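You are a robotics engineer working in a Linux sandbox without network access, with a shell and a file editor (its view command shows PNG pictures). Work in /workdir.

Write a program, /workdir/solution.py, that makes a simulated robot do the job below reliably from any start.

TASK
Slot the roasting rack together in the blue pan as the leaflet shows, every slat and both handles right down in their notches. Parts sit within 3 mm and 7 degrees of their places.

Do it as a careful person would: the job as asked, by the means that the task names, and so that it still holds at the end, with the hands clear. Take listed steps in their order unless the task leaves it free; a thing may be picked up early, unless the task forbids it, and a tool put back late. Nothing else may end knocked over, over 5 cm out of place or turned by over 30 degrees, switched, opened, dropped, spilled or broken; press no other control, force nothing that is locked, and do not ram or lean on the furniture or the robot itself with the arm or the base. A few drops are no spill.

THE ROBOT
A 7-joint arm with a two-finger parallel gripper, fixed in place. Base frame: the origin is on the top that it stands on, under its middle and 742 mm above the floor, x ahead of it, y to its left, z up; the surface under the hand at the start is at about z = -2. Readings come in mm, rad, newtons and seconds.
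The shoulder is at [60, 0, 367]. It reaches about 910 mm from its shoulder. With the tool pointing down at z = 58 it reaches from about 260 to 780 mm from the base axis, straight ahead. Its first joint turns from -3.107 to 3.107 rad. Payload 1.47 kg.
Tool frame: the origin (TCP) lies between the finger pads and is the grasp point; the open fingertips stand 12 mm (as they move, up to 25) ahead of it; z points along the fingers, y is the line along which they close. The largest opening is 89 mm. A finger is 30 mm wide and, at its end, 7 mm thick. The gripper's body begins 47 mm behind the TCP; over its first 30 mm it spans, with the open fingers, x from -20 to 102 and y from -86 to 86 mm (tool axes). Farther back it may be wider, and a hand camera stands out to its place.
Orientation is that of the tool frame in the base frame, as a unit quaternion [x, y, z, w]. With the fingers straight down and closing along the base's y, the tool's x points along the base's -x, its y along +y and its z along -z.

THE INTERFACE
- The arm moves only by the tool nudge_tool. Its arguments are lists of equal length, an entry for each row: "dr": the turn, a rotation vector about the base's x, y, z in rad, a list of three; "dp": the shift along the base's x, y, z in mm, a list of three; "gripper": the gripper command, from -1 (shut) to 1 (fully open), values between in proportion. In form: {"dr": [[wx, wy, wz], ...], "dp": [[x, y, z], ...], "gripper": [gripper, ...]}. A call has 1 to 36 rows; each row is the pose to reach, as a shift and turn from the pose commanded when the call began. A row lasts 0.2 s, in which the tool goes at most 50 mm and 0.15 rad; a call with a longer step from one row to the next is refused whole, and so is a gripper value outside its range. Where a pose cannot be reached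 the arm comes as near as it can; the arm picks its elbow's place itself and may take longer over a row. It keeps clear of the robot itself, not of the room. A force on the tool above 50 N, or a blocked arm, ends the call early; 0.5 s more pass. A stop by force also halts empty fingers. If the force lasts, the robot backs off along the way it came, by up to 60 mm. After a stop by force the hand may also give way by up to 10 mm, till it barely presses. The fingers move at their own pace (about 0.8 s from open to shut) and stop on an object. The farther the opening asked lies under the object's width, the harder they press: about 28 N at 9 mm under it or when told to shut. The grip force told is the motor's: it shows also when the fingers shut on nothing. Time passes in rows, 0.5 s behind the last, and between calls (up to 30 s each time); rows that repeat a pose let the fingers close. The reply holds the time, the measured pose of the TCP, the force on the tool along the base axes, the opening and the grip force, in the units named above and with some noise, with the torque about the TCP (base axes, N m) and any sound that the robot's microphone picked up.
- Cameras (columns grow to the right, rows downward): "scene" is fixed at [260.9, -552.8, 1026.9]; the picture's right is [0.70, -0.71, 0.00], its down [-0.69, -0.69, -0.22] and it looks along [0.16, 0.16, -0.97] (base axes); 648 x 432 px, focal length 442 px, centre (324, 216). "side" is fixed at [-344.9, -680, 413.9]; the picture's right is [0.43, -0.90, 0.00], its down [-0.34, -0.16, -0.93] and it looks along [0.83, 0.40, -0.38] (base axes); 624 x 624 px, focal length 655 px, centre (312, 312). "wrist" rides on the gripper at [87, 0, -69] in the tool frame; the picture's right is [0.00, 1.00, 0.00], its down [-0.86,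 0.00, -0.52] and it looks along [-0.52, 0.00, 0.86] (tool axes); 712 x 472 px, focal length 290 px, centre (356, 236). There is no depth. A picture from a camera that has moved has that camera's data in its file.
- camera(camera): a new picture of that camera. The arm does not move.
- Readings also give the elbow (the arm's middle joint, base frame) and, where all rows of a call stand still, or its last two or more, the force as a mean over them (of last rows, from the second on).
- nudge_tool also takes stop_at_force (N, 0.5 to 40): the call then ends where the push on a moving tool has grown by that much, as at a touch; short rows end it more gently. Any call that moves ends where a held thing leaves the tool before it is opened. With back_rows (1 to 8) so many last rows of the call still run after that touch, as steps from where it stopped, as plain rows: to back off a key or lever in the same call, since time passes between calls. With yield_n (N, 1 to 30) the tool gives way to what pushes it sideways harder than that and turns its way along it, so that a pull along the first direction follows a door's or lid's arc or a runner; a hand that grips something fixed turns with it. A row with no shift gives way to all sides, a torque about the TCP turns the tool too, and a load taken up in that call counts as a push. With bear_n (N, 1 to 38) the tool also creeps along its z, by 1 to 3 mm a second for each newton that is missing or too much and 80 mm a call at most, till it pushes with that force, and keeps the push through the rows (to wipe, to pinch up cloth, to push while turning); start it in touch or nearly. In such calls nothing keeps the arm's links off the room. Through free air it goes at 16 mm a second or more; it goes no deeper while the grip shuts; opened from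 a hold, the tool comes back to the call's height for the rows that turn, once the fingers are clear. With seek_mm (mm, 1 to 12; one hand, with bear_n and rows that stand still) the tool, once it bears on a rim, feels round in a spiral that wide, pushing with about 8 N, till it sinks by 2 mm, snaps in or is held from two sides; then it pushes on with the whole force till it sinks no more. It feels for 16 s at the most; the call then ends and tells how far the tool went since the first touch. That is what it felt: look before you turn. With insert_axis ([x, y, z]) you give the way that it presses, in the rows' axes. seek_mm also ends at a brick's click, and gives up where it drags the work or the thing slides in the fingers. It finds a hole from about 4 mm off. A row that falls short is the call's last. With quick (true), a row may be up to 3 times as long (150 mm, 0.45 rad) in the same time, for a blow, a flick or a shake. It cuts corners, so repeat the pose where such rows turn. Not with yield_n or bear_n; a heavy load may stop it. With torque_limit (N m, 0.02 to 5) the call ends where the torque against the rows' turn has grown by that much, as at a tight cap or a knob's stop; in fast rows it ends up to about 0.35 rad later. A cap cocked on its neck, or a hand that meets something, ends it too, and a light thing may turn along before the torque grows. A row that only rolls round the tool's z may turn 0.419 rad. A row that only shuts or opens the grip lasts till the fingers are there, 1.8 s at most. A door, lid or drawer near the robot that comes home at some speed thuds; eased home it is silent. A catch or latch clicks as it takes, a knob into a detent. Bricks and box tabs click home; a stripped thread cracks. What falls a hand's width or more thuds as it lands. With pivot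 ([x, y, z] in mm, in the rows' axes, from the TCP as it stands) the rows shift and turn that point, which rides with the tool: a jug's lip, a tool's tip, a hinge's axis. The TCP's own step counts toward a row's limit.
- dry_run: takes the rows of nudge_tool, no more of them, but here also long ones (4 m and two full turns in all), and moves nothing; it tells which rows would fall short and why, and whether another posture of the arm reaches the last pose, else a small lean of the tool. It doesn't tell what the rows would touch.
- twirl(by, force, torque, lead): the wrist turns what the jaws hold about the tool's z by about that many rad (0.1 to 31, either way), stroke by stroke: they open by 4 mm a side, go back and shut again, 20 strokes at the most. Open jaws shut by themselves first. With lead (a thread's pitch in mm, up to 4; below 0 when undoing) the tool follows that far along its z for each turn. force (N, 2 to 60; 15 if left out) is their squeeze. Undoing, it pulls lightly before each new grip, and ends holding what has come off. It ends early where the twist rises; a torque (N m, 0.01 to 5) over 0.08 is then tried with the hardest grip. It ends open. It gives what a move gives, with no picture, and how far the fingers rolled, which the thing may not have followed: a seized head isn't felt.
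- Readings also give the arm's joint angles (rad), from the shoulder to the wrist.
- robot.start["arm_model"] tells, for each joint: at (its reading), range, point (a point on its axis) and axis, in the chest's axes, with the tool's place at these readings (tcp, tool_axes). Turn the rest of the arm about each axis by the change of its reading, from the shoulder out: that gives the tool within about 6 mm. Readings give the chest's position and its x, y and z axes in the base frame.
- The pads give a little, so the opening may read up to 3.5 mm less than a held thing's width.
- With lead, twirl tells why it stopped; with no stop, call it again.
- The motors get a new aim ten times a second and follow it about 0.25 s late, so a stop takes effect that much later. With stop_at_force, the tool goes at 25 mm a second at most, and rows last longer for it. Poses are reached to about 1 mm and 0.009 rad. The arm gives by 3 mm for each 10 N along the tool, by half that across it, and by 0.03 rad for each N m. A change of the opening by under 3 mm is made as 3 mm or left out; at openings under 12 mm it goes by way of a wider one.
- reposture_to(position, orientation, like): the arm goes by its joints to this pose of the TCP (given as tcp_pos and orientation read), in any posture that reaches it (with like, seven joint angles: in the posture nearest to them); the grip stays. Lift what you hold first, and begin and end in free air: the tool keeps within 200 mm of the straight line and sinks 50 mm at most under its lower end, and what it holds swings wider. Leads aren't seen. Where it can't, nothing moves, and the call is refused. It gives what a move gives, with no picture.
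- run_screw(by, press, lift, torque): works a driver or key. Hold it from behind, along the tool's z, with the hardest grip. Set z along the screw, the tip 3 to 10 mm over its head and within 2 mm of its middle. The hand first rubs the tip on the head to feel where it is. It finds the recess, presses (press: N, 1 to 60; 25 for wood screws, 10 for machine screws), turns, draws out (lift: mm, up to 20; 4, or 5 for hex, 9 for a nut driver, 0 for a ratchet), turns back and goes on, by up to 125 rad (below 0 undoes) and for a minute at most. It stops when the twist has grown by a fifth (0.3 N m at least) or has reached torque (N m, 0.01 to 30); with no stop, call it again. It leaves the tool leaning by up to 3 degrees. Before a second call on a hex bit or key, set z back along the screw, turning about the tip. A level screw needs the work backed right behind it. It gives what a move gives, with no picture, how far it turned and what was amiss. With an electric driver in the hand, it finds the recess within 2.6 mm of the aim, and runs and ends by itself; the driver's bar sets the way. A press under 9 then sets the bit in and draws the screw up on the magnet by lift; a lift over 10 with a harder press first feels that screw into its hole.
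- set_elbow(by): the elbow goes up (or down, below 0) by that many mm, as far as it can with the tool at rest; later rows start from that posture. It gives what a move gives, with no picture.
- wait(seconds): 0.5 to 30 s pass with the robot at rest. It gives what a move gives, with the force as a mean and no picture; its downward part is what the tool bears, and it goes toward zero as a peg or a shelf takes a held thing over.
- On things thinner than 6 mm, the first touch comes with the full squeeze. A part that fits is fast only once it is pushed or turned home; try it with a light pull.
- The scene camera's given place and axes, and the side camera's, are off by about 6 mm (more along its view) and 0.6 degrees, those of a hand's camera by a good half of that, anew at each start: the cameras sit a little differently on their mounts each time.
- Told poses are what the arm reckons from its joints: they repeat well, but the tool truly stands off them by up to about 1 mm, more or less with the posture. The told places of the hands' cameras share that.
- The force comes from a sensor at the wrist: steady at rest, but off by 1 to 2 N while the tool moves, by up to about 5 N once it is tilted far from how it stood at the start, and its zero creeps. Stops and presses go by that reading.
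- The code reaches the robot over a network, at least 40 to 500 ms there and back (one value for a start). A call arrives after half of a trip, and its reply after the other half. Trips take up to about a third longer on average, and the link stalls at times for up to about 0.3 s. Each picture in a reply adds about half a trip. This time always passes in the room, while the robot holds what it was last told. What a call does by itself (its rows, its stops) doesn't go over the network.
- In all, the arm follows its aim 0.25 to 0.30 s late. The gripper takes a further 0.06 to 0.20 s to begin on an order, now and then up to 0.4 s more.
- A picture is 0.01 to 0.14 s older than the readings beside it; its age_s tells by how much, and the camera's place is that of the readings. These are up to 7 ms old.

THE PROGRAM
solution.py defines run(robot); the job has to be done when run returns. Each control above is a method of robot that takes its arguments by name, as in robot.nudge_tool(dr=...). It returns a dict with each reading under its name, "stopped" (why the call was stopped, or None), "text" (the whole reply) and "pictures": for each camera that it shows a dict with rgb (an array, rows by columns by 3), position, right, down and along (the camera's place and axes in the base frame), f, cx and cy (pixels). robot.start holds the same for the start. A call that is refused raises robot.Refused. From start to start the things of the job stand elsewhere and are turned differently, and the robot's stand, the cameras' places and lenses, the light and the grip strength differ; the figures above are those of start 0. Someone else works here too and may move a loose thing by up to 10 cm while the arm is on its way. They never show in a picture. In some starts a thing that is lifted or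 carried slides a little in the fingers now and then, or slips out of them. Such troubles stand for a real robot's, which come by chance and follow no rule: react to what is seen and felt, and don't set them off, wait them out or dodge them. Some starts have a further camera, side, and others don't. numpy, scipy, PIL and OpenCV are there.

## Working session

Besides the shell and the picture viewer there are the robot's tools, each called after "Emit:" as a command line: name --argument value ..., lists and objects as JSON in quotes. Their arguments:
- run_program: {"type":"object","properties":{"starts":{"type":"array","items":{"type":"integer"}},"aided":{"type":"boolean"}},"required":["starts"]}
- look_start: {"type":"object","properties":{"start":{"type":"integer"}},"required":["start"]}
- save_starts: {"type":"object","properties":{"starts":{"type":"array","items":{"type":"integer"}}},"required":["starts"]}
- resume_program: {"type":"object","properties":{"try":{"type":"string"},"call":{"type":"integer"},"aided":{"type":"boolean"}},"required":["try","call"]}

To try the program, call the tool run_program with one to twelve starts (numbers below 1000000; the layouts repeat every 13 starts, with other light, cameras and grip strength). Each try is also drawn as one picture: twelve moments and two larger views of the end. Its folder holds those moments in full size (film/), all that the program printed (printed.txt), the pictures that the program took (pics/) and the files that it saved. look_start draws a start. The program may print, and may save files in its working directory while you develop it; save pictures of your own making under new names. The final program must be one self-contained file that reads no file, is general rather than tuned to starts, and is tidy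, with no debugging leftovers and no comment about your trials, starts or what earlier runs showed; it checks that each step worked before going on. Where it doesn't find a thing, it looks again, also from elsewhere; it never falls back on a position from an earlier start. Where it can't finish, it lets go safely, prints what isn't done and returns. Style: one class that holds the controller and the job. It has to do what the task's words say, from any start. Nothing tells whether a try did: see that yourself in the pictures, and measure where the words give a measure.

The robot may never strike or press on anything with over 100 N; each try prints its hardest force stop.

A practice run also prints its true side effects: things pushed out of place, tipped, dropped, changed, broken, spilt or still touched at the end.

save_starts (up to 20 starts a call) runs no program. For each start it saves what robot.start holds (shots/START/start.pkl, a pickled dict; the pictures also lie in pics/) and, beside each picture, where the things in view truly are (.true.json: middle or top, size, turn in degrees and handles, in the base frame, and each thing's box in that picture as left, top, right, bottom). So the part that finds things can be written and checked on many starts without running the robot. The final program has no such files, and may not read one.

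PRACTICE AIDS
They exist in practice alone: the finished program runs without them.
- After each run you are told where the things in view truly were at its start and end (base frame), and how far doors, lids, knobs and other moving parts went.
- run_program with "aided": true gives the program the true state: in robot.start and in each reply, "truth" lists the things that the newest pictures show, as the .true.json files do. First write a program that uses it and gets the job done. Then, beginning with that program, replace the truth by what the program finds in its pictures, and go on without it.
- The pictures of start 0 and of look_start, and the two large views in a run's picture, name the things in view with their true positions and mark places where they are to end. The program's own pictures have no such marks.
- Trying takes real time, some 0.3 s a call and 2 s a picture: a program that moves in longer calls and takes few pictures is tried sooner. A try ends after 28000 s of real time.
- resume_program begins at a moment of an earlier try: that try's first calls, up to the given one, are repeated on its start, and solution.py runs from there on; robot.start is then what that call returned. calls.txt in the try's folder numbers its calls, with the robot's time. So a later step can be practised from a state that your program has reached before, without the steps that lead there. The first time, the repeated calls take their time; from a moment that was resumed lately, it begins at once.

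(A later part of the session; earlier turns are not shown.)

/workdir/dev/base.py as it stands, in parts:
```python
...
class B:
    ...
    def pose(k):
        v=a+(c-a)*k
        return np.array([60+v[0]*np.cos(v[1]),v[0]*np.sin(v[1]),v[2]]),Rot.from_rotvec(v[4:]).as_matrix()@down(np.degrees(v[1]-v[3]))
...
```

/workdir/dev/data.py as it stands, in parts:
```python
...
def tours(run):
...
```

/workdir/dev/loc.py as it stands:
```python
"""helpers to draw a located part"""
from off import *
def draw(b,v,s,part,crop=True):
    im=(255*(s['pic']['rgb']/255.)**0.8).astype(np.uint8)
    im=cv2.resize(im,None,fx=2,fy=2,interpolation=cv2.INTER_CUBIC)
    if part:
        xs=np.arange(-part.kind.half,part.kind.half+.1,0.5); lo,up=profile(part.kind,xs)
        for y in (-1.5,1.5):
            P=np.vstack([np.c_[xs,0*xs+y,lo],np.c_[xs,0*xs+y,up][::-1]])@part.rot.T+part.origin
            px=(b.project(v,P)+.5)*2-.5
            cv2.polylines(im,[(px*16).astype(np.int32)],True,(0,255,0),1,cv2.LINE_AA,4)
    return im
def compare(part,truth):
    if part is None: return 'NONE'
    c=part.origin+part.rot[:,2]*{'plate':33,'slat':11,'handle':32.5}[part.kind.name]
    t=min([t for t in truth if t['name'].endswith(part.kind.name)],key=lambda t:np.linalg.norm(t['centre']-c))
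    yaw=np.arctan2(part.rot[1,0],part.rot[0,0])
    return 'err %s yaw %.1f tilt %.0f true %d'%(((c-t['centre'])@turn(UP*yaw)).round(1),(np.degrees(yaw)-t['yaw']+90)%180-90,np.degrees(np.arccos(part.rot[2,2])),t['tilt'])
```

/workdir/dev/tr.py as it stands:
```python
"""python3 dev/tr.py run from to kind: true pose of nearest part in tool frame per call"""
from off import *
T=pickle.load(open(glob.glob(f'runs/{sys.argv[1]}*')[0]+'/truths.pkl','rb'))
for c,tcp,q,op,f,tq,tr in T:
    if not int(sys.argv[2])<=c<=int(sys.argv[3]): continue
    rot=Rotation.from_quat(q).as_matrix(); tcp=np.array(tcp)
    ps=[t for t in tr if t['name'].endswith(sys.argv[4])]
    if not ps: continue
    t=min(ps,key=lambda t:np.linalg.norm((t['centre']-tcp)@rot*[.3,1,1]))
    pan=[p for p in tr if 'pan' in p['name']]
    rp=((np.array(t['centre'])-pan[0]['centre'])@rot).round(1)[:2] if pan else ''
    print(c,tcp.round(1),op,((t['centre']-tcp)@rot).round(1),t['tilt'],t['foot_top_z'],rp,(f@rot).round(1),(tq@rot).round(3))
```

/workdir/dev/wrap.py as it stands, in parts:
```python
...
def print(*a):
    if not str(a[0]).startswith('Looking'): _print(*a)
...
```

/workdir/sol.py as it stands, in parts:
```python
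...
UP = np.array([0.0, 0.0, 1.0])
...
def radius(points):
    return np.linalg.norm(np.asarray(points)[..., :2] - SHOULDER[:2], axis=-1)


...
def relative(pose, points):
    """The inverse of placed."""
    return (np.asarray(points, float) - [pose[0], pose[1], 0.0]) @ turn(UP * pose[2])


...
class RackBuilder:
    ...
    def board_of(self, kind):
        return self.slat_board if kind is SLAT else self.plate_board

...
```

Emit:
run_program --starts '[22,23,24,25,26,27,28,30]' --aided true

```text
start 22: the program ran to its end; ended at 973 s after 489 calls; force stops 0; side effects: none; picture: runs/022_start22/film.png
truly, at the start (base frame, mm): blue roasting pan middle [217.0, 526.0, 11.0], turned 91.0 degrees; notched plate middle [235.0, 871.0, 38.0], turned 171.0 degrees; notched plate middle [243.0, 920.0, 38.0], turned 171.0 degrees; red lifting handle middle [219.0, 772.0, 37.0], turned 171.0 degrees; steel slat middle [288.0, 133.0, 16.0], turned -169.0 degrees; steel slat middle [282.0, 163.0, 16.0], turned -169.0 degrees; steel slat middle [276.0, 194.0, 16.0], turned -169.0 degrees; steel slat middle [270.0, 224.0, 16.0], turned -169.0 degrees; steel slat middle [264.0, 255.0, 16.0], turned -169.0 degrees; steel slat middle [258.0, 285.0, 16.0], turned -169.0 degrees; steel slat middle [252.0, 315.0, 16.0], turned -169.0 degrees; red lifting handle middle [227.0, 821.0, 37.0], turned 171.0 degrees; slat board middle [270.0, 224.0, 3.0], turned 101.0 degrees
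truly, at the end (base frame, mm): blue roasting pan middle [222.0, 526.0, 11.0], turned 91.0 degrees; notched plate middle [220.0, 620.0, 30.0], turned -179.0 degrees; notched plate middle [224.0, 430.0, 30.0], turned -179.0 degrees; red lifting handle middle [318.0, 528.0, 75.0], turned 91.0 degrees; steel slat middle [294.0, 527.0, 48.0], turned -89.0 degrees; steel slat middle [150.0, 523.0, 48.0], turned -89.0 degrees; steel slat middle [270.0, 526.0, 43.0], turned -89.0 degrees; steel slat middle [174.0, 524.0, 43.0], turned -89.0 degrees; steel slat middle [246.0, 525.0, 37.0], turned -89.0 degrees; steel slat middle [198.0, 524.0, 37.0], turned -89.0 degrees; steel slat middle [222.0, 525.0, 32.0], turned -89.0 degrees; red lifting handle middle [126.0, 523.0, 75.0], turned -89.0 degrees; plate board middle [231.0, 840.0, 5.0], turned 81.0 degrees; slat board middle [271.0, 220.0, 3.0], turned 101.0 degrees; rack leaflet middle [-76.0, 490.0, 125.0], turned 91.0 degrees
The rack is slotted together.
calls 489 clock 973.0 cpu 67 | !! slipped plate; !! wiggle 3.00 2.13 1.93; !! slipped slat; !! wiggle 3.00 2.06 2.16; !! wiggle 3.00 3.11 3.01; !! DROP handle ; !! slipped handle; !! neighbour 4.05; !! wiggle 3.00 11.48 8.38; !! wiggle 3.00 8.38 8.38; !! wiggle 5.00 8.38 7.68; !! pressed -3.22; !! prop; !! wiggle 3.00 8.94 8.84; !! wiggle 5.00 8.84 8.44; !! pinch -6.50

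start 23: the program ran to its end; ended at 1106 s after 507 calls; force stops 1, the hardest at 50 N; side effects: none; picture: runs/022_start23/film.png
truly, at the start (base frame, mm): blue roasting pan middle [598.0, 47.0, 16.0], turned 135.0 degrees; notched plate middle [796.0, 293.0, 43.0], turned 143.0 degrees; notched plate middle [826.0, 332.0, 43.0], turned 143.0 degrees; red lifting handle middle [735.0, 213.0, 43.0], turned 143.0 degrees; steel slat middle [287.0, -218.0, 21.0], turned 136.0 degrees; steel slat middle [308.0, -196.0, 21.0], turned 136.0 degrees; steel slat middle [329.0, -173.0, 21.0], turned 136.0 degrees; steel slat middle [351.0, -151.0, 21.0], turned 136.0 degrees; steel slat middle [372.0, -128.0, 21.0], turned 136.0 degrees; steel slat middle [394.0, -106.0, 21.0], turned 136.0 degrees; steel slat middle [415.0, -84.0, 21.0], turned 136.0 degrees; red lifting handle middle [765.0, 253.0, 43.0], turned 143.0 degrees; rack leaflet middle [357.0, 310.0, 131.0], turned 35.0 degrees
truly, at the end (base frame, mm): blue roasting pan middle [596.0, 44.0, 16.0], turned 135.0 degrees; notched plate middle [529.0, 111.0, 35.0], turned -135.0 degrees; notched plate middle [664.0, -23.0, 35.0], turned -135.0 degrees; red lifting handle middle [529.0, -24.0, 81.0], turned 135.0 degrees; steel slat middle [647.0, 95.0, 54.0], turned 135.0 degrees; steel slat middle [545.0, -7.0, 54.0], turned 135.0 degrees; steel slat middle [630.0, 78.0, 48.0], turned 135.0 degrees; steel slat middle [562.0, 10.0, 48.0], turned 135.0 degrees; steel slat middle [613.0, 61.0, 43.0], turned 135.0 degrees; steel slat middle [579.0, 27.0, 43.0], turned 135.0 degrees; steel slat middle [597.0, 44.0, 37.0], turned 135.0 degrees; red lifting handle middle [665.0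, 113.0, 81.0], turned 135.0 degrees; plate board middle [779.0, 276.0, 10.0], turned 52.0 degrees; rack leaflet middle [357.0, 310.0, 131.0], turned 35.0 degrees
The rack is slotted together.
calls 507 clock 1105.5 cpu 97 | !! DROP plate ; !! slipped plate; !! wiggle 3.00 3.80 3.80; !! DROP slat ; !! slipped slat; !! DROP slat ; !! slipped slat; !! DROP handle ; !! slipped handle; !! DROP handle ; !! slipped handle; !! pressed -2.62; !! pinch -5.01; !! pinch -5.38

start 24: the program ran to its end; ended at 303 s after 148 calls; force stops 0; side effects: none; picture: runs/022_start24/film.png
truly, at the start (base frame, mm): blue roasting pan middle [450.0, -365.0, 10.0], turned 5.0 degrees; notched plate middle [751.0, -271.0, 37.0], turned 92.0 degrees; notched plate middle [801.0, -269.0, 37.0], turned 92.0 degrees; red lifting handle middle [651.0, -274.0, 37.0], turned 92.0 degrees; steel slat middle [31.0, -337.0, 15.0], turned 91.0 degrees; steel slat middle [62.0, -336.0, 15.0], turned 91.0 degrees; steel slat middle [93.0, -335.0, 15.0], turned 91.0 degrees; steel slat middle [124.0, -334.0, 15.0], turned 91.0 degrees; steel slat middle [155.0, -334.0, 15.0], turned 91.0 degrees; steel slat middle [186.0, -333.0, 15.0], turned 91.0 degrees; steel slat middle [217.0, -332.0, 15.0], turned 91.0 degrees; red lifting handle middle [701.0, -272.0, 37.0], turned 92.0 degrees; slat board middle [124.0, -334.0, 2.0], turned 1.0 degrees
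truly, at the end (base frame, mm): blue roasting pan middle [447.0, -366.0, 10.0], turned 5.0 degrees; notched plate middle [738.0, -286.0, 17.0], turned 91.0 degrees; notched plate middle [541.0, -358.0, 29.0], turned 95.0 degrees; red lifting handle middle [648.0, -275.0, 37.0], turned 91.0 degrees; steel slat middle [29.0, -336.0, 15.0], turned 91.0 degrees; steel slat middle [60.0, -336.0, 15.0], turned 91.0 degrees; steel slat middle [91.0, -335.0, 15.0], turned 91.0 degrees; steel slat middle [122.0, -335.0, 15.0], turned 91.0 degrees; steel slat middle [153.0, -334.0, 15.0], turned 91.0 degrees; steel slat middle [184.0, -334.0, 15.0], turned 91.0 degrees; steel slat middle [215.0, -333.0, 15.0], turned 91.0 degrees; red lifting handle middle [700.0, -275.0, 37.0], turned 91.0 degrees; slat board middle [123.0, -335.0, 2.0], turned 1.0 degrees
Not done: the fingers cannot get at a fallen plate. Still to go in: plate, slat, slat, slat, slat, slat, slat, slat, handle, handle.
calls 148 clock 302.7 cpu 44 | !! DROP plate ; !! slipped plate; !! neighbour 2.35; !! wiggle 3.00 2.20 2.20

start 25: the program ran to its end; ended at 469 s after 251 calls; force stops 0; side effects: none; picture: runs/022_start25/film.png
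truly, at the start (base frame, mm): blue roasting pan middle [525.0, -250.0, 12.0], turned -69.0 degrees; notched plate middle [832.0, -204.0, 39.0], turned 98.0 degrees; notched plate middle [881.0, -196.0, 39.0], turned 98.0 degrees; red lifting handle middle [733.0, -218.0, 38.0], turned 98.0 degrees; steel slat middle [117.0, -293.0, 17.0], turned 97.0 degrees; steel slat middle [148.0, -290.0, 17.0], turned 97.0 degrees; steel slat middle [179.0, -286.0, 17.0], turned 97.0 degrees; steel slat middle [209.0, -282.0, 17.0], turned 97.0 degrees; steel slat middle [240.0, -279.0, 17.0], turned 97.0 degrees; steel slat middle [271.0, -275.0, 17.0], turned 97.0 degrees; steel slat middle [302.0, -272.0, 17.0], turned 97.0 degrees; red lifting handle middle [782.0, -211.0, 38.0], turned 98.0 degrees; rack leaflet middle [471.0, 46.0, 127.0], turned 15.0 degrees
truly, at the end (base frame, mm): blue roasting pan middle [522.0, -245.0, 12.0], turned -69.0 degrees; notched plate middle [488.0, -156.0, 31.0], turned -159.0 degrees; notched plate middle [920.0, -144.0, 4.0], turned 98.0 degrees; red lifting handle middle [729.0, -210.0, 38.0], turned 98.0 degrees; steel slat middle [115.0, -294.0, 17.0], turned 96.0 degrees; steel slat middle [146.0, -291.0, 17.0], turned 96.0 degrees; steel slat middle [177.0, -288.0, 17.0], turned 96.0 degrees; steel slat middle [208.0, -285.0, 17.0], turned 96.0 degrees; steel slat middle [238.0, -279.0, 17.0], turned 96.0 degrees; steel slat middle [269.0, -278.0, 17.0], turned 96.0 degrees; steel slat middle [300.0, -275.0, 17.0], turned 96.0 degrees; red lifting handle middle [775.0, -203.0, 38.0], turned 98.0 degrees; slat board middle [208.0, -285.0, 4.0], turned 6.0 degrees
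Not done: the fingers cannot get at a fallen plate. Still to go in: plate, slat, slat, slat, slat, slat, slat, slat, handle, handle.
calls 251 clock 469.2 cpu 79 | !! DROP plate ; !! slipped plate; !! room; !! room; !! shove [-42.22 -1.18 -12.32] 52.09

start 26: the program ran to its end; ended at 243 s after 118 calls; force stops 0; side effects: none; picture: runs/022_start26/film.png
truly, at the start (base frame, mm): blue roasting pan middle [456.0, -351.0, 12.0], turned -10.0 degrees; notched plate middle [772.0, -345.0, 39.0], turned 87.0 degrees; notched plate middle [821.0, -348.0, 39.0], turned 87.0 degrees; red lifting handle middle [672.0, -341.0, 38.0], turned 87.0 degrees; steel slat middle [43.0, -311.0, 17.0], turned 93.0 degrees; steel slat middle [74.0, -309.0, 17.0], turned 93.0 degrees; steel slat middle [105.0, -307.0, 17.0], turned 93.0 degrees; steel slat middle [136.0, -306.0, 17.0], turned 93.0 degrees; steel slat middle [167.0, -304.0, 17.0], turned 93.0 degrees; steel slat middle [198.0, -303.0, 17.0], turned 93.0 degrees; steel slat middle [229.0, -301.0, 17.0], turned 93.0 degrees; red lifting handle middle [722.0, -343.0, 38.0], turned 87.0 degrees; rack leaflet middle [490.0, -50.0, 126.0], turned -1.0 degrees; plate board middle [747.0, -344.0, 6.0], turned -3.0 degrees; slat board middle [136.0, -306.0, 4.0], turned 3.0 degrees
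truly, at the end (base frame, mm): blue roasting pan middle [457.0, -344.0, 12.0], turned -10.0 degrees; notched plate middle [801.0, -349.0, 32.0], turned 87.0 degrees; notched plate middle [822.0, -346.0, 39.0], turned 87.0 degrees; red lifting handle middle [672.0, -339.0, 38.0], turned 87.0 degrees; steel slat middle [42.0, -312.0, 17.0], turned 93.0 degrees; steel slat middle [73.0, -311.0, 17.0], turned 93.0 degrees; steel slat middle [104.0, -310.0, 17.0], turned 93.0 degrees; steel slat middle [135.0, -308.0, 17.0], turned 93.0 degrees; steel slat middle [166.0, -307.0, 17.0], turned 93.0 degrees; steel slat middle [197.0, -306.0, 17.0], turned 93.0 degrees; steel slat middle [228.0, -302.0, 17.0], turned 93.0 degrees; red lifting handle middle [718.0, -341.0, 38.0], turned 87.0 degrees; slat board middle [135.0, -308.0, 4.0], turned 3.0 degrees
Not done: the fingers cannot get at a fallen plate. Still to go in: plate, plate, slat, slat, slat, slat, slat, slat, slat, handle, handle.
calls 118 clock 243.2 cpu 28 | !! DROP plate ; !! slipped plate; !! neighbour None

start 27: the program ran to its end; ended at 723 s after 293 calls; force stops 1, the hardest at 50 N; side effects: none; picture: runs/022_start27/film.png
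truly, at the start (base frame, mm): blue roasting pan middle [279.0, -357.0, 11.0], turned 95.0 degrees; notched plate middle [345.0, -6.0, 38.0], turned 171.0 degrees; notched plate middle [353.0, 43.0, 38.0], turned 171.0 degrees; red lifting handle middle [329.0, -105.0, 37.0], turned 171.0 degrees; steel slat middle [283.0, -745.0, 16.0], turned 178.0 degrees; steel slat middle [284.0, -714.0, 16.0], turned 178.0 degrees; steel slat middle [285.0, -683.0, 16.0], turned 178.0 degrees; steel slat middle [287.0, -652.0, 16.0], turned 178.0 degrees; steel slat middle [288.0, -621.0, 16.0], turned 178.0 degrees; steel slat middle [289.0, -590.0, 16.0], turned 178.0 degrees; steel slat middle [291.0, -560.0, 16.0], turned 178.0 degrees; red lifting handle middle [337.0, -55.0, 37.0], turned 171.0 degrees; rack leaflet middle [11.0, -369.0, 126.0], turned 86.0 degrees
truly, at the end (base frame, mm): blue roasting pan middle [280.0, -357.0, 11.0], turned 94.0 degrees; notched plate middle [238.0, 30.0, 11.0], turned 152.0 degrees; notched plate middle [274.0, -261.0, 30.0], turned -176.0 degrees; red lifting handle middle [330.0, -101.0, 37.0], turned 170.0 degrees; steel slat middle [282.0, -745.0, 16.0], turned 178.0 degrees; steel slat middle [283.0, -714.0, 16.0], turned 178.0 degrees; steel slat middle [284.0, -683.0, 16.0], turned 178.0 degrees; steel slat middle [270.0, -652.0, 16.0], turned 177.0 degrees; steel slat middle [287.0, -621.0, 16.0], turned 178.0 degrees; steel slat middle [288.0, -590.0, 16.0], turned 178.0 degrees; steel slat middle [289.0, -559.0, 16.0], turned 178.0 degrees; red lifting handle middle [323.0, -51.0, 37.0], turned 170.0 degrees; plate board middle [343.0, -27.0, 5.0], turned 80.0 degrees; blue napkin middle [311.0, 263.0, 12.0], its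 own corners [[270.0, 159.0, -7.0], [221.0, 274.0, -6.0], [402.0, 339.0, -5.0], [327.0, 272.0, 37.0]], 24% lying open
Not done: the fingers cannot get at a fallen plate. Still to go in: plate, slat, slat, slat, slat, slat, slat, slat, handle, handle.
calls 293 clock 723.0 cpu 166 | !! DROP plate ; !! slipped plate; !! shove [-99.00 0.00 -0.27] 49.01; !! room; !! room; !! neighbour 4.54; !! wiggle 3.00 12.46 11.96; !! wiggle 5.00 11.96 3.16; !! wiggle 5.00 3.16 2.56; !! missed; !! room; !! room; !! shove [-56.94 0.00 -10.82] 112.22

start 28: the program ran to its end; ended at 477 s after 210 calls; force stops 0; side effects: none; picture: runs/022_start28/film.png
truly, at the start (base frame, mm): blue roasting pan middle [396.0, 463.0, 14.0], turned 76.0 degrees; notched plate middle [407.0, 795.0, 41.0], turned 179.0 degrees; notched plate middle [408.0, 845.0, 41.0], turned 179.0 degrees; red lifting handle middle [405.0, 695.0, 41.0], turned 179.0 degrees; steel slat middle [338.0, 57.0, 19.0], turned 175.0 degrees; steel slat middle [341.0, 88.0, 19.0], turned 175.0 degrees; steel slat middle [344.0, 119.0, 19.0], turned 175.0 degrees; steel slat middle [346.0, 150.0, 19.0], turned 175.0 degrees; steel slat middle [349.0, 180.0, 19.0], turned 175.0 degrees; steel slat middle [352.0, 211.0, 19.0], turned 175.0 degrees; steel slat middle [355.0, 242.0, 19.0], turned 175.0 degrees; red lifting handle middle [406.0, 745.0, 41.0], turned 179.0 degrees; slat board middle [346.0, 150.0, 6.0], turned 85.0 degrees
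truly, at the end (base frame, mm): blue roasting pan middle [407.0, 460.0, 14.0], turned 76.0 degrees; notched plate middle [429.0, 552.0, 33.0], turned 166.0 degrees; notched plate middle [412.0, 887.0, 7.0], turned 179.0 degrees; red lifting handle middle [407.0, 695.0, 41.0], turned 179.0 degrees; steel slat middle [335.0, 57.0, 19.0], turned 174.0 degrees; steel slat middle [338.0, 88.0, 19.0], turned 174.0 degrees; steel slat middle [341.0, 119.0, 19.0], turned 174.0 degrees; steel slat middle [337.0, 150.0, 19.0], turned 174.0 degrees; steel slat middle [347.0, 180.0, 19.0], turned 174.0 degrees; steel slat middle [350.0, 211.0, 19.0], turned 174.0 degrees; steel slat middle [354.0, 242.0, 19.0], turned 174.0 degrees; red lifting handle middle [409.0, 743.0, 41.0], turned 179.0 degrees; slat board middle [344.0, 150.0, 6.0], turned 84.0 degrees; rack leaflet middle [48.0, 436.0, 129.0], turned 93.0 degrees
Not done: the fingers cannot get at a fallen plate. Still to go in: plate, slat, slat, slat, slat, slat, slat, slat, handle, handle.
calls 210 clock 477.1 cpu 62 | !! DROP plate ; !! slipped plate; !! room; !! room

start 30: the program ran to its end; ended at 1268 s after 663 calls; force stops 1, the hardest at 50 N; side effects: none; picture: runs/022_start30/film.png
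truly, at the start (base frame, mm): blue roasting pan middle [431.0, -364.0, 17.0], turned 168.0 degrees; notched plate middle [760.0, -383.0, 44.0], turned 92.0 degrees; notched plate middle [810.0, -382.0, 44.0], turned 92.0 degrees; red lifting handle middle [660.0, -386.0, 44.0], turned 92.0 degrees; steel slat middle [20.0, -368.0, 22.0], turned 90.0 degrees; steel slat middle [51.0, -368.0, 22.0], turned 90.0 degrees; steel slat middle [82.0, -368.0, 22.0], turned 90.0 degrees; steel slat middle [113.0, -368.0, 22.0], turned 90.0 degrees; steel slat middle [144.0, -368.0, 22.0], turned 90.0 degrees; steel slat middle [175.0, -367.0, 22.0], turned 90.0 degrees; steel slat middle [206.0, -367.0, 22.0], turned 90.0 degrees; red lifting handle middle [710.0, -384.0, 44.0], turned 92.0 degrees; slat board middle [113.0, -368.0, 9.0], turned 0.0 degrees
truly, at the end (base frame, mm): blue roasting pan middle [427.0, -367.0, 17.0], turned 168.0 degrees; notched plate middle [334.0, -347.0, 36.0], turned 78.0 degrees; notched plate middle [520.0, -388.0, 36.0], turned 78.0 degrees; red lifting handle middle [448.0, -274.0, 82.0], turned 168.0 degrees; steel slat middle [443.0, -298.0, 55.0], turned 168.0 degrees; steel slat middle [412.0, -438.0, 55.0], turned 167.0 degrees; steel slat middle [438.0, -321.0, 49.0], turned 168.0 degrees; steel slat middle [417.0, -415.0, 49.0], turned 168.0 degrees; steel slat middle [432.0, -345.0, 44.0], turned 168.0 degrees; steel slat middle [422.0, -392.0, 44.0], turned 168.0 degrees; steel slat middle [427.0, -368.0, 38.0], turned 168.0 degrees; red lifting handle middle [407.0, -461.0, 82.0], turned 168.0 degrees; rack leaflet middle [466.0, -95.0, 132.0], turned 0.0 degrees; plate board middle [727.0, -383.0, 11.0], turned 2.0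 degrees; slat board middle [109.0, -366.0, 9.0], turned 1.0 degrees
The rack is slotted together.
calls 663 clock 1268.2 cpu 112 | !! DROP plate far; !! slipped plate; !! wiggle 3.00 4.60 -1.20; !! wiggle 3.00 3.34 3.24; !! DROP slat ; !! slipped slat; !! room; !! missed; !! room; !! slipped slat; !! wiggle 3.00 10.68 5.58; !! wiggle 3.00 5.58 5.48; !! DROP handle ; !! slipped handle; !! neighbour 2.90; !! wiggle 3.00 11.88 1.28; !! prop; !! wiggle 3.00 8.75 7.65; !! wiggle 5.00 7.65 6.15; !! wiggle 5.00 6.15 4.75; !! pressed -3.42; !! pinch -6.88
```

```bash
cd /workdir && cat > dev/where.py <<'E'
"""python3 dev/where.py run..: true place of the stray at each search, in its board's frame"""
from data import *
def true_part(b,kind,truth):
    ts=[t for t in truth if t['name'].endswith(kind.name)]
    return max(ts,key=lambda t:t['tilt'])
if __name__=='__main__':
  for run in sys.argv[1:]:
    print(run)
    for T in tours(run):
        b,_=at(T[-1],False); kind=[s for s in b.seats if not s.done][0].kind; bd=b.board_of(kind)
        t=true_part(b,kind,sum([s['truth'] for s in T],[])); c=np.array(t['centre'])
        print('  ',T[0]['call'],kind.name,(relative(bd.pose,c)-UP*b.table).round(),'yaw %.0f'%((t['yaw']-np.degrees(bd.pose[2])+90)%180-90),'tilt',t['tilt'],'z',np.round(np.array(t['foot_top_z'])-b.table),'r %.0f'%radius(c),'board r %.0f'%radius(bd.pose),''.join(s.kind.name[0] if s.kind else '-' for s in bd.slots))
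E
python3 dev/where.py 022_start22 022_start23 022_start24 022_start25 022_start26 022_start27 022_start28 022_start30; grep -H -B2 "passed its limit" runs/022*/log.txt | cut -c1-150
```

```text
022_start22
   82 plate [ 1. 27. 45.] yaw -1 tilt 0 z [12. 78.] r 631 board r 604 hh-p
   210 slat [ 6. 36. 28.] yaw 9 tilt 3 z [12. 44.] r 256 board r 255 sss----
   318 handle [  2. -45.  34.] yaw -1 tilt 74 z [17. 50.] r 559 board r 604 -h--
   366 handle [  3. -46.  22.] yaw -1 tilt 97 z [11. 33.] r 560 board r 606 ----
   385 handle [ 29. -49.  28.] yaw -1 tilt 85 z [18. 38.] r 554 board r 601 ----
022_start23
   71 plate [ 8. 42. 22.] yaw -0 tilt 106 z [11. 33.] r 666 board r 626 hh-p
   101 plate [ -27. -265.    5.] yaw 83 tilt 90 z [3. 6.] r 411 board r 628 hh-p
   131 plate [ -59. -255.   22.] yaw 82 tilt 58 z [ 3. 41.] r 393 board r 628 hh-p
   214 slat [ 2. 93. 22.] yaw 0 tilt 0 z [11. 33.] r 316 board r 309 --sssss
   337 slat [ 7. 93. 22.] yaw -1 tilt 0 z [11. 33.] r 311 board r 308 -------
   375 handle [  0. -26.  44.] yaw -1 tilt 4 z [11. 76.] r 606 board r 627 -h--
   417 handle [  12. -367.   82.] yaw -7 tilt 4 z [ 49. 115.] r 390 board r 627 ----
022_start24
   71 plate [15. 19. 26.] yaw -4 tilt 71 z [12. 40.] r 652 board r 628 hh-p
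   101 plate [13. 18. 26.] yaw -2 tilt 71 z [12. 40.] r 651 board r 629 hh--
022_start25
   95 plate [  1. 120.  10.] yaw 1 tilt 105 z [-1. 21.] r 731 board r 620 hh--
   142 plate [ -4. 129.   9.] yaw 4 tilt 102 z [-1. 19.] r 719 board r 602 hh--
   189 plate [ -6. 138.   8.] yaw 9 tilt 99 z [-1. 17.] r 708 board r 583 hh--
   202 plate [-40. 142.   7.] yaw 4 tilt 100 z [-1. 15.] r 700 board r 584 hh--
022_start26
   71 plate [ 4. 58. 40.] yaw 0 tilt 34 z [12. 68.] r 686 board r 631 hh-p
022_start27
   71 plate [-0. -0. 31.] yaw -0 tilt 80 z [24. 39.] r 288 board r 288 hh-p
   84 plate [-87.  35.  21.] yaw -11 tilt 92 z [-0. 43.] r 222 board r 290 hh-p
   105 plate [-87.  36.  21.] yaw -11 tilt 92 z [-0. 43.] r 222 board r 290 hh-p
   126 plate [-87.  36.  21.] yaw -11 tilt 92 z [-0. 43.] r 222 board r 289 hh-p
   163 plate [-88.  36.  21.] yaw -11 tilt 92 z [-0. 43.] r 222 board r 290 hh--
   180 plate [-93.  16.  21.] yaw -8 tilt 91 z [-0. 42.] r 208 board r 290 hh--
   201 plate [-92.  16.  21.] yaw -8 tilt 91 z [-0. 42.] r 208 board r 289 hh--
   222 plate [-92.  16.  21.] yaw -8 tilt 91 z [-0. 42.] r 208 board r 289 hh--
   235 plate [-108.   19.   19.] yaw -5 tilt 90 z [-0. 37.] r 195 board r 290 hh--
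022_start28
   119 plate [  6. 118.  10.] yaw -1 tilt 106 z [-1. 22.] r 741 board r 627 hh--
   140 plate [  5. 118.  10.] yaw -1 tilt 106 z [-1. 22.] r 741 board r 628 hh--
   161 plate [  5. 118.  10.] yaw -1 tilt 106 z [-1. 22.] r 741 board r 628 hh--
022_start30
   82 plate [  41. -203.   23.] yaw -13 tilt 90 z [ 4. 41.] r 514 board r 639 hh-p
   112 plate [  63. -257.    6.] yaw -13 tilt 90 z [4. 7.] r 497 board r 639 hh-p
   341 slat [  0. 133.   2.] yaw 2 tilt 90 z [-0.  3.] r 395 board r 345 -------
   375 slat [-28. 142.   2.] yaw 1 tilt 90 z [-0.  3.] r 395 board r 314 -------
   389 slat [-29. 151.   2.] yaw 1 tilt 90 z [-0.  3.] r 401 board r 314 -------
   424 slat [-59. 159.   2.] yaw 1 tilt 90 z [-0.  3.] r 401 board r 283 -------
   453 slat [ 0. 82. 23.] yaw -0 tilt 0 z [12. 34.] r 310 board r 282 -------
   500 handle [  1. -46.  34.] yaw -1 tilt 74 z [18. 50.] r 601 board r 638 -h--
   536 handle [  2. -51.  23.] yaw -0 tilt 98 z [11. 34.] r 600 board r 640 ----
   557 handle [ 28. -51.  29.] yaw -1 tilt 85 z [19. 38.] r 612 board r 635 ----
runs/022_start23/log.txt- 137  323.7 seize [450.70 38.59 34.46] [-17.93 -18.53 0.00] 32.09 0.00 29.83 12.41 23.63
runs/022_start23/log.txt- 140  352.1 down [0.22 -0.35 0.56] [-1.40 -1.20 1.20]
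runs/022_start23/log.txt: 141  352.1 STOP stopped in row 1: the force on the tool passed its limit at 50 N (the readings are from after the stop); the
--
runs/022_start27/log.txt- 173  432.2 down [0.00 0.08 0.17] [-0.20 -0.10 1.40]
runs/022_start27/log.txt- 174  434.2 shut 41.40 [-1.40 6.80 28.00]
runs/022_start27/log.txt: 175  434.2 STOP stopped in row 3: the force on the tool passed its limit at 50 N (the readings are from after the stop); the
--
runs/022_start30/log.txt- 124  260.3 place [224.67 -378.30 25.37] 14.77
runs/022_start30/log.txt- 133  277.5 regrip 0.53 44.90 [-0.50 0.20 1.90]
runs/022_start30/log.txt: 138  283.2 STOP stopped in row 1: the force on the tool passed its limit at 50 N (the readings are from after the stop); the
```

```bash
cd /workdir && for r in runs/016* runs/020*; do awk -v r=$r '/SEARCH/{k=$5} / seize /&&k=="plate"{a=$11; if (a>15||a<-15) print r,$1,$10,$11,$12,$13}' $r/log.txt; done; dev/lg 020_start10 | grep -n -A12 -m1 "shut" | cut -c1-120
```

```text
runs/016_start1 106 72.20 92.00 -103.73 7.00
runs/016_start1 126 58.11 -23.00 81.70 0.30
runs/016_start1 153 52.38 23.00 60.36 7.00
runs/016_start2 177 69.29 -92.00 105.22 1.29
runs/016_start6 112 30.98 46.00 22.23 14.90
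runs/020_start10 90 45.67 -92.00 33.39 14.90
runs/020_start11 90 67.71 69.00 77.79 7.00
runs/020_start11 104 58.38 69.00 59.28 0.38
runs/020_start14 90 61.39 92.00 -53.12 2.74
runs/020_start14 103 61.48 92.00 -53.26 2.92
runs/020_start14 117 61.53 92.00 -53.33 2.94
runs/020_start14 131 61.53 92.00 -53.33 3.04
runs/020_start14 145 61.48 92.00 -53.26 2.80
runs/020_start14 159 61.53 92.00 -53.33 2.75
runs/020_start14 173 61.58 92.00 -53.41 2.91
runs/020_start14 187 61.55 92.00 -53.36 2.71
runs/020_start14 201 61.59 92.00 -53.42 3.08
runs/020_start14 215 61.58 92.00 -53.40 3.03
runs/020_start14 229 58.93 92.00 -53.17 3.10
runs/020_start17 127 58.60 -23.00 -90.64 7.00
runs/020_start19 114 45.38 -69.00 -36.33 3.00
runs/020_start8 187 58.60 -23.00 -89.33 0.04
runs/020_start8 199 58.60 -23.00 -89.42 0.08
runs/020_start8 347 73.95 92.00 92.39 0.86
34:94 shut 2.90 [-0.50 -2.50 7.80]
35-96 TRUE SHIFT [86.6 -0.66 51.7 17] 2.90
36-96 !! aside
37-96 place [605.1 10.6 28.6] 41.5
38-97 STOP stopped in row 10: the held thing left the tool; the commanded pose is now the measured one
39-97 TRUE SHIFT [-180.4 -19.6 97.3 0] 0
40-97 !! slipped plate
41-97 --- SEARCH plate
42-105 outlined 0.16
43-113 outlined 0.09
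44-121 outlined 0.05
45-129 outlined 0.16
46-129 TRUE seat [-0.15 93.3 -19.1] 0 pan [-1.08 1.25]
```

```bash
cd /workdir && dev/lg 022_start23 70 145 | cut -c1-120; python3 dev/tr.py 022_start23 86 100 plate | cut -c1-130; python3 dev/tr.py 022_start30 132 140 plate | cut -c1-130;  dev/lg 022_start28 118 150 | cut -c1-120
```

```text
77 outlined 1.02
77 TRUE part err [0.56 0.01 -0.17] yaw 0.09 tilt 106.1 106 z 22.2
77 seize [677.5 226.7 37.8] [0.12 0.16 0] 51.7 0 106.1 3 62.1
80 down [-0.02 -0.58 -1.45] [0.40 1 1.90]
81 shut 44.4 [-0.90 0.30 3.10]
83 place [452.5 30 24.9] 35.1
92 regrip 3.28 0 [-0.40 -0.20 0]
97 flipped 0 [-0.60 -0.10 -0.30]
99 --- SEARCH plate
107 outlined 0.92
107 TRUE part err [-0.06 -0.94 0.30] yaw 0.10 tilt 86.9 90 z 5.71
107 seize [479 4.17 24.4] [0.03 -0.03 0] 53.3 0 86.9 1 27.4
110 down [-0.02 0.80 -0.10] [-0.60 0.20 0.40]
111 shut 45.2 [-1.80 0.30 2.50]
113 place [453.5 30.8 24.7] 5.15
122 regrip 0.36 44.8 [-0.70 0.70 1.10]
127 flipped 26 [-1.60 -5.90 24.9]
129 --- SEARCH plate
137 outlined 1.21
137 TRUE part err [-0.50 -0.80 0.16] yaw 0.94 tilt 55.6 58 z 22.5
137 seize [450.7 38.5 34.4] [-17.9 -18.5 0] 32 0 29.8 12.4 23.6
140 down [0.22 -0.35 0.56] [-1.40 -1.20 1.20]
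141 STOP stopped in row 1: the force on the tool passed its limit at 50 N (the readings are from after the stop); the c
141 shut 2.80 [1.90 -7.40 20.3]
144 TRUE SHIFT [-0.69 0.25 12.3 1] 2.80
144 unwind [0.01 0.30 0.14 2.49 -0.05 0.38 -0.62] 2.61
86 [444.2  37.8  42. ] 44.0 [ -1.2 -10.1  17. ] 107 [14.0, 36.0] [ -2.2 -98.4] [-0.4 -0.6  2.6] [-0.107  0.062 -0.01 ]
87 [444.3  37.7  42. ] 44.0 [-0.5 -9.6 17. ] 107 [14.0, 36.0] [ -1.3 -97.6] [-0.5 -0.5  2.6] [-0.079  0.077  0.01 ]
88 [444.4  37.7  42.1] 48.4 [ 0.2 34.3 37.9] 90 [2.0, 5.0] [ -0.7 -53.7] [-0.6 -0.6  0.3] [-0.086  0.084 -0.   ]
89 [445.1  37.3  28.2] 48.4 [-0.1 33.4 24.1] 90 [2.0, 5.0] [ -0.7 -53.7] [-0.4 -0.4 -0.8] [-0.044  0.084  0.01 ]
90 [445.2  37.2  28.2] 48.4 [-0.1 33.3 24.1] 90 [2.0, 5.0] [ -0.7 -53.7] [-0.4 -1.  -0.9] [-0.093  0.062 -0.   ]
91 [444.6  37.   29.3] 48.4 [ 0.6 33.6 25.2] 90 [2.0, 5.0] [ -0.6 -53.7] [-0.3 -0.5  0.3] [-0.071  0.056  0.   ]
92 [444.4  37.2  29.7] 0.0 [ 0.5 33.9 25.6] 90 [2.0, 5.0] [ -0.7 -53.7] [-0.4 -0.1 -0. ] [-0.029  0.07  -0.   ]
93 [452.3  29.9  29.7] 0.0 [ 0.2 23.1 25.7] 90 [2.0, 5.0] [ -0.7 -53.7] [-0.5 -0.5  0.2] [-0.072  0.07  -0.   ]
94 [452.6  29.7  26.6] 0.0 [ 0.2 22.7 22.6] 90 [2.0, 5.0] [ -0.7 -53.7] [-0.5 -0.2  0. ] [-0.036  0.077 -0.   ]
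95 [452.5  30.   27.3] 12.7 [-0.  25.9 23.3] 90 [2.0, 5.0] [ -0.7 -50.9] [-0.8 -1.6 -3.1] [-0.    0.    0.02]
96 [446.   36.8  27.3] 12.7 [-0.3 35.2 23.3] 90 [2.0, 5.0] [ -0.7 -50.9] [-0.5  1.1 -2.7] [-0.049 -0.008 -0.02 ]
97 [445.1  37.3  26.6] 0.0 [-0.1 36.2 22.5] 90 [2.0, 5.0] [ -0.7 -50.9] [-0.5 -0.4  0.3] [-0.05   0.063 -0.   ]
98 [445.7  37.1  27.4] 12.7 [-0.4 35.6 23.4] 90 [2.0, 5.0] [ -0.7 -50.9] [-0.5  0.9 -2. ] [-0.085 -0.001 -0.01 ]
99 [445.   37.5  81.5] 12.7 [-0.2 36.4 77.5] 90 [2.0, 5.0] [ -0.7 -50.9] [-0.2 -0.4  0.3] [-0.043  0.028  0.   ]
100 [445.3  37.5 163.3] 88.8 [-36.7   1.8 159.2] 90 [2.0, 5.0] [50.7 -4.5] [ 0.3 -0.4  0.2] [-0.06  -0.053 -0.   ]
132 [ 213.9 -375.5   26.9] 50.3 [1.4 9.8 1.9] 90 [23.0, 26.0] [ 0.9 97.7] [-0.2  0.5 -0.3] [0.061 0.049 0.01 ]
133 [ 214.  -376.    27.9] 44.9 [ 0.2 11.2  2.9] 90 [23.0, 26.0] [ 0.1 98.9] [-0.1  0.5 -1.9] [ 0.077 -0.076  0.05 ]
134 [ 224.1 -378.3   27.5] 44.9 [ 0.7 10.2  2.5] 90 [23.0, 26.0] [ 0.8 87.5] [-0.3  1.2 -0.4] [0.094 0.012 0.01 ]
135 [ 224.2 -378.3   27.5] 44.9 [ 0.7 10.3  2.5] 90 [23.0, 26.0] [ 0.8 87.5] [-3.   2.6 -8.4] [0.016 0.028 0.02 ]
136 [ 224.2 -378.3   27.5] 48.8 [0.7 5.2 6.5] 60 [3.0, 39.0] [ 0.8 82.4] [-0.1  0.6 -0.3] [0.114 0.008 0.01 ]
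137 [ 217.2 -377.7   25.8] 49.5 [-0.1  3.3  1.8] 53 [3.0, 45.0] [ 0.8 87.5] [-0.5 -2.3 -4.1] [ 0.1   -0.009  0.05 ]
138 [ 216.2 -377.2   27.7] 3.1 [-0.2  0.2 -9.3] 0 [3.0, 70.0] [ 0.7 85.4] [-1.   0.7 -0.2] [0.065 0.018 0.06 ]
139 [ 219.2 -378.7   32.3] 2.7 [ 0.3  0.1 -8.7] 0 [8.0, 75.0] [ 1.9 82.1] [-0.4  0.7  2.5] [0.094 0.063 0.02 ]
140 [ 219.7 -378.    88.3] 2.7 [-0.1 -0.3 -8.7] 0 [64.0, 130.0] [ 0.7 81.2] [-0.1  0.3  2.5] [0.055 0.02  0.02 ]
125 outlined 1
125 TRUE part err [0.28 0.40 1.06] yaw -0.57 tilt 105.4 106 z 10.9
125 !! room
125 === REARRANGE
127 slide pan [517.1 258.6 41.1] [543.8 250.7 41.1] [[0 0 0] -0.80] 4
131 hold 2.80 [0.80 0.10 0.30]
133 slid 2.80 [-6.10 2.60 -0.20] [-0.04 0.04 0.03] [-1.33 1.70 -2.70]
134 relaxed [2.50 0.60 -0.60] [-1.83 1.30 -2.70]
138 --- SEARCH plate
146 outlined 0.94
146 TRUE part err [0.51 0.36 1.03] yaw -0.53 tilt 105.2 106 z 10.9
146 !! room
146 === REARRANGE
148 slide pan [541.3 251 41.1] [568.4 243.7 41.1] [[0 0 0] -0.83] 4
```

```bash
cd /workdir && python3 dev/tr.py 016_start1 109 117 plate | cut -c1-130; echo; python3 dev/tr.py 020_start11 93 97 plate | cut -c1-130; echo;  python3 dev/tr.py 020_start17 130 135 plate | cut -c1-130; echo; python3 dev/tr.py 022_start23 124 128 plate | cut -c1-130; python3 dev/where.py 020_start10 020_start11 020_start14 020_start17 020_start19 016_start{0,1,2,3,5,6,7} 2>&1 | awk '/^0/{print;n=0;next} /plate/&&n++<1'
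```

```text
109 [ 423.3 -109.    37.5] 72.0 [ -74.1 -134.9   61.1] 4 [7.0, 73.0] [  59.5 -296.2] [-0.  -0.6  0.5] [-0.08  -0.036  0.016]
110 [ 423.7 -108.7   37.8] 2.2 [ -74.2 -134.5   61.7] 4 [7.0, 73.0] [  60.2 -295.9] [-0.1 -0.7  0.4] [-0.11   0.005  0.007]
111 [423.8 -98.5  50.4] 2.2 [ -74.4 -119.8   68.6] 4 [7.0, 73.0] [  60.2 -295.9] [-0.1 -0.4  0.8] [-0.06  -0.005  0.012]
112 [424.  -98.6  99.4] 2.2 [-75.5 -98.4 112.6] 4 [7.0, 73.0] [  60.2 -295.9] [-0.2 -0.7  0.9] [-0.101  0.027  0.029]
113 [445.   32.5 100.2] 2.2 [-94.1   8.1  60. ] 4 [7.0, 73.0] [  10.6 -322.1] [-0.  -0.7 -0.9] [-0.084 -0.017 -0.02 ]
114 [445.1  32.8  99. ] 2.2 [-94.    8.6  59. ] 4 [7.0, 73.0] [   9.9 -322.1] [-0.8 -0.8 -2.6] [-0.141  0.003 -0.01 ]
115 [445.2  33.1  98.8] 2.2 [-94.    8.8  58.8] 4 [7.0, 73.0] [   9.9 -322.1] [-1.1 -0.7 -2.5] [-0.128  0.021 -0.01 ]
116 [445.1  32.2  99.7] 13.0 [-94.2   7.9  59.5] 4 [7.0, 73.0] [   9.9 -322.1] [ 0.3 -0.9 -2.4] [-0.154  0.046 -0.   ]
117 [442.1  16.2 104.3] 13.0 [-93.8  -8.4  64.3] 4 [7.0, 73.0] [   9.9 -322.1] [-0.2 -0.8  0.1] [-0.118  0.02   0.   ]

93 [ 702.6 -373.9   33.3] 68.0 [-68.8  -1.1   6.8] 64 [10.0, 47.0] [ -45.9 -330. ] [0.2 0.7 0. ] [ 0.103 -0.033 -0.005]
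94 [ 701.1 -374.1   32.8] 59.0 [-68.9  -3.6   4.7] 60 [9.0, 53.0] [ -44.1 -330.9] [-0.6  3.5 -1.3] [ 0.002 -0.029 -0.199]
95 [ 696.8 -374.6   45. ] 57.6 [-66.8  -3.9  15.2] 54 [6.0, 61.0] [ -43.3 -330. ] [0.4 1.8 0.9] [ 0.033  0.012 -0.128]
96 [ 697.1 -373.6   65.4] 0.0 [-63.3  -4.5  42.8] 45 [2.0, 51.0] [ -42.2 -336.1] [ 0.5  0.1 -0.2] [ 0.027 -0.081 -0.001]
97 [ 691.  -305.4  155.6] 88.9 [-54.1  34.5 120.5] 4 [2.0, 68.0] [-374.2  -49.8] [ 0.3 -0.2  0.3] [-0.03 -0.05  0.  ]

130 [ 407.7 -353.5   48.5] 58.8 [23.5  7.6 14.5] 90 [33.0, 36.0] [ -16.5 -101. ] [ 0.4 -0.4 -0.1] [-0.05 -0.04  0.  ]
131 [ 407.8 -353.5   48.7] 50.4 [23.5  7.7 14.7] 90 [33.0, 36.0] [ -16.5 -101. ] [ 0.8 -0.7  0.1] [-0.03 -0.07 -0.06]
132 [ 408.  -353.4   60.5] 50.4 [22.6  8.9 17.5] 90 [33.0, 53.0] [ -17.5 -100. ] [ 0.4 -0.3  2.7] [-0.05 -0.08  0.01]
133 [ 407.9 -353.3  110.4] 50.1 [11.7 10.  39.4] 89 [1.0, 142.0] [-28.5 -99.1] [ 0.3 -0.5  1.9] [-0.061 -0.09   0.01 ]
134 [ 393.7 -382.5  141.8] 32.7 [-173.9   71.8  107.5] 0 [1.0, 67.0] [-92.5  21.9] [0.6 0.1 0.2] [ 0.033 -0.093 -0.01 ]
135 [ 397.4 -389.7  141.4] 0.0 [ -8.7  70.8 139.3] 90 [1.0, 4.0] [-31.8 -25.1] [ 0.4 -0.5  0.2] [-0.063 -0.058 -0.01 ]

124 [453.5  30.9  26.1] 44.8 [ -0.1 -10.3   2.1] 90 [22.0, 25.0] [  0.7 -87. ] [-1.8 -2.2 -4.8] [-0.018 -0.191  0.041]
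125 [454.7  30.1  27.6] 49.1 [ 0.2 -4.   8.6] 62 [2.0, 35.0] [  1.1 -79.2] [-0.7  2.  -2.1] [-0.227  0.053  0.02 ]
126 [449.9  36.1  28.6] 49.6 [-0.   0.   8.6] 59 [2.0, 39.0] [  1.7 -82.7] [-1.6  2.9 -7.6] [-0.396 -0.047  0.038]
127 [452.9  35.1  36.1] 26.0 [-0.7 -3.8 12. ] 50 [2.0, 47.0] [  2.2 -83.2] [ -5.3   3.7 -24.8] [-0.791 -0.065  0.026]
128 [453.   35.6  34.9] 32.1 [ 1.1 -8.   5.9] 37 [2.0, 57.0] [  5.  -88.3] [-0.  -1.5 -0.3] [-0.049 -0.008 -0.02 ]
020_start10
   71 plate [ 2. 58. 40.] yaw -1 tilt 32 z [12. 69.] r 679 board r 628 hh-p
020_start11
   71 plate [-1. 51. 42.] yaw 0 tilt 53 z [21. 63.] r 680 board r 634 hh-p
020_start14
   71 plate [ 3. 50. 41.] yaw -0 tilt 53 z [20. 63.] r 307 board r 289 hh-p
020_start17
   82 plate [-1. 25. 45.] yaw -0 tilt 0 z [12. 78.] r 660 board r 640 hh-p
020_start19
   84 plate [-20. -60.  37.] yaw 1 tilt 42 z [11. 62.] r 574 board r 633 hh-p
016_start0
   123 plate [ 6. 73. 44.] yaw -0 tilt 4 z [11. 77.] r 693 board r 625 hh--
016_start1
   71 plate [-2. 24. 45.] yaw -0 tilt 4 z [12. 78.] r 294 board r 290 hh-p
016_start2
   71 plate [ 4. 25. 45.] yaw -0 tilt 4 z [12. 78.] r 289 board r 281 hh-p
016_start3
016_start5
016_start6
   104 plate [ 42. -29.  43.] yaw 6 tilt 22 z [12. 74.] r 602 board r 606 hh--
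016_start7
   71 plate [ 7. 34. 25.] yaw -0 tilt 90 z [24. 27.] r 369 board r 363 hh-p
```

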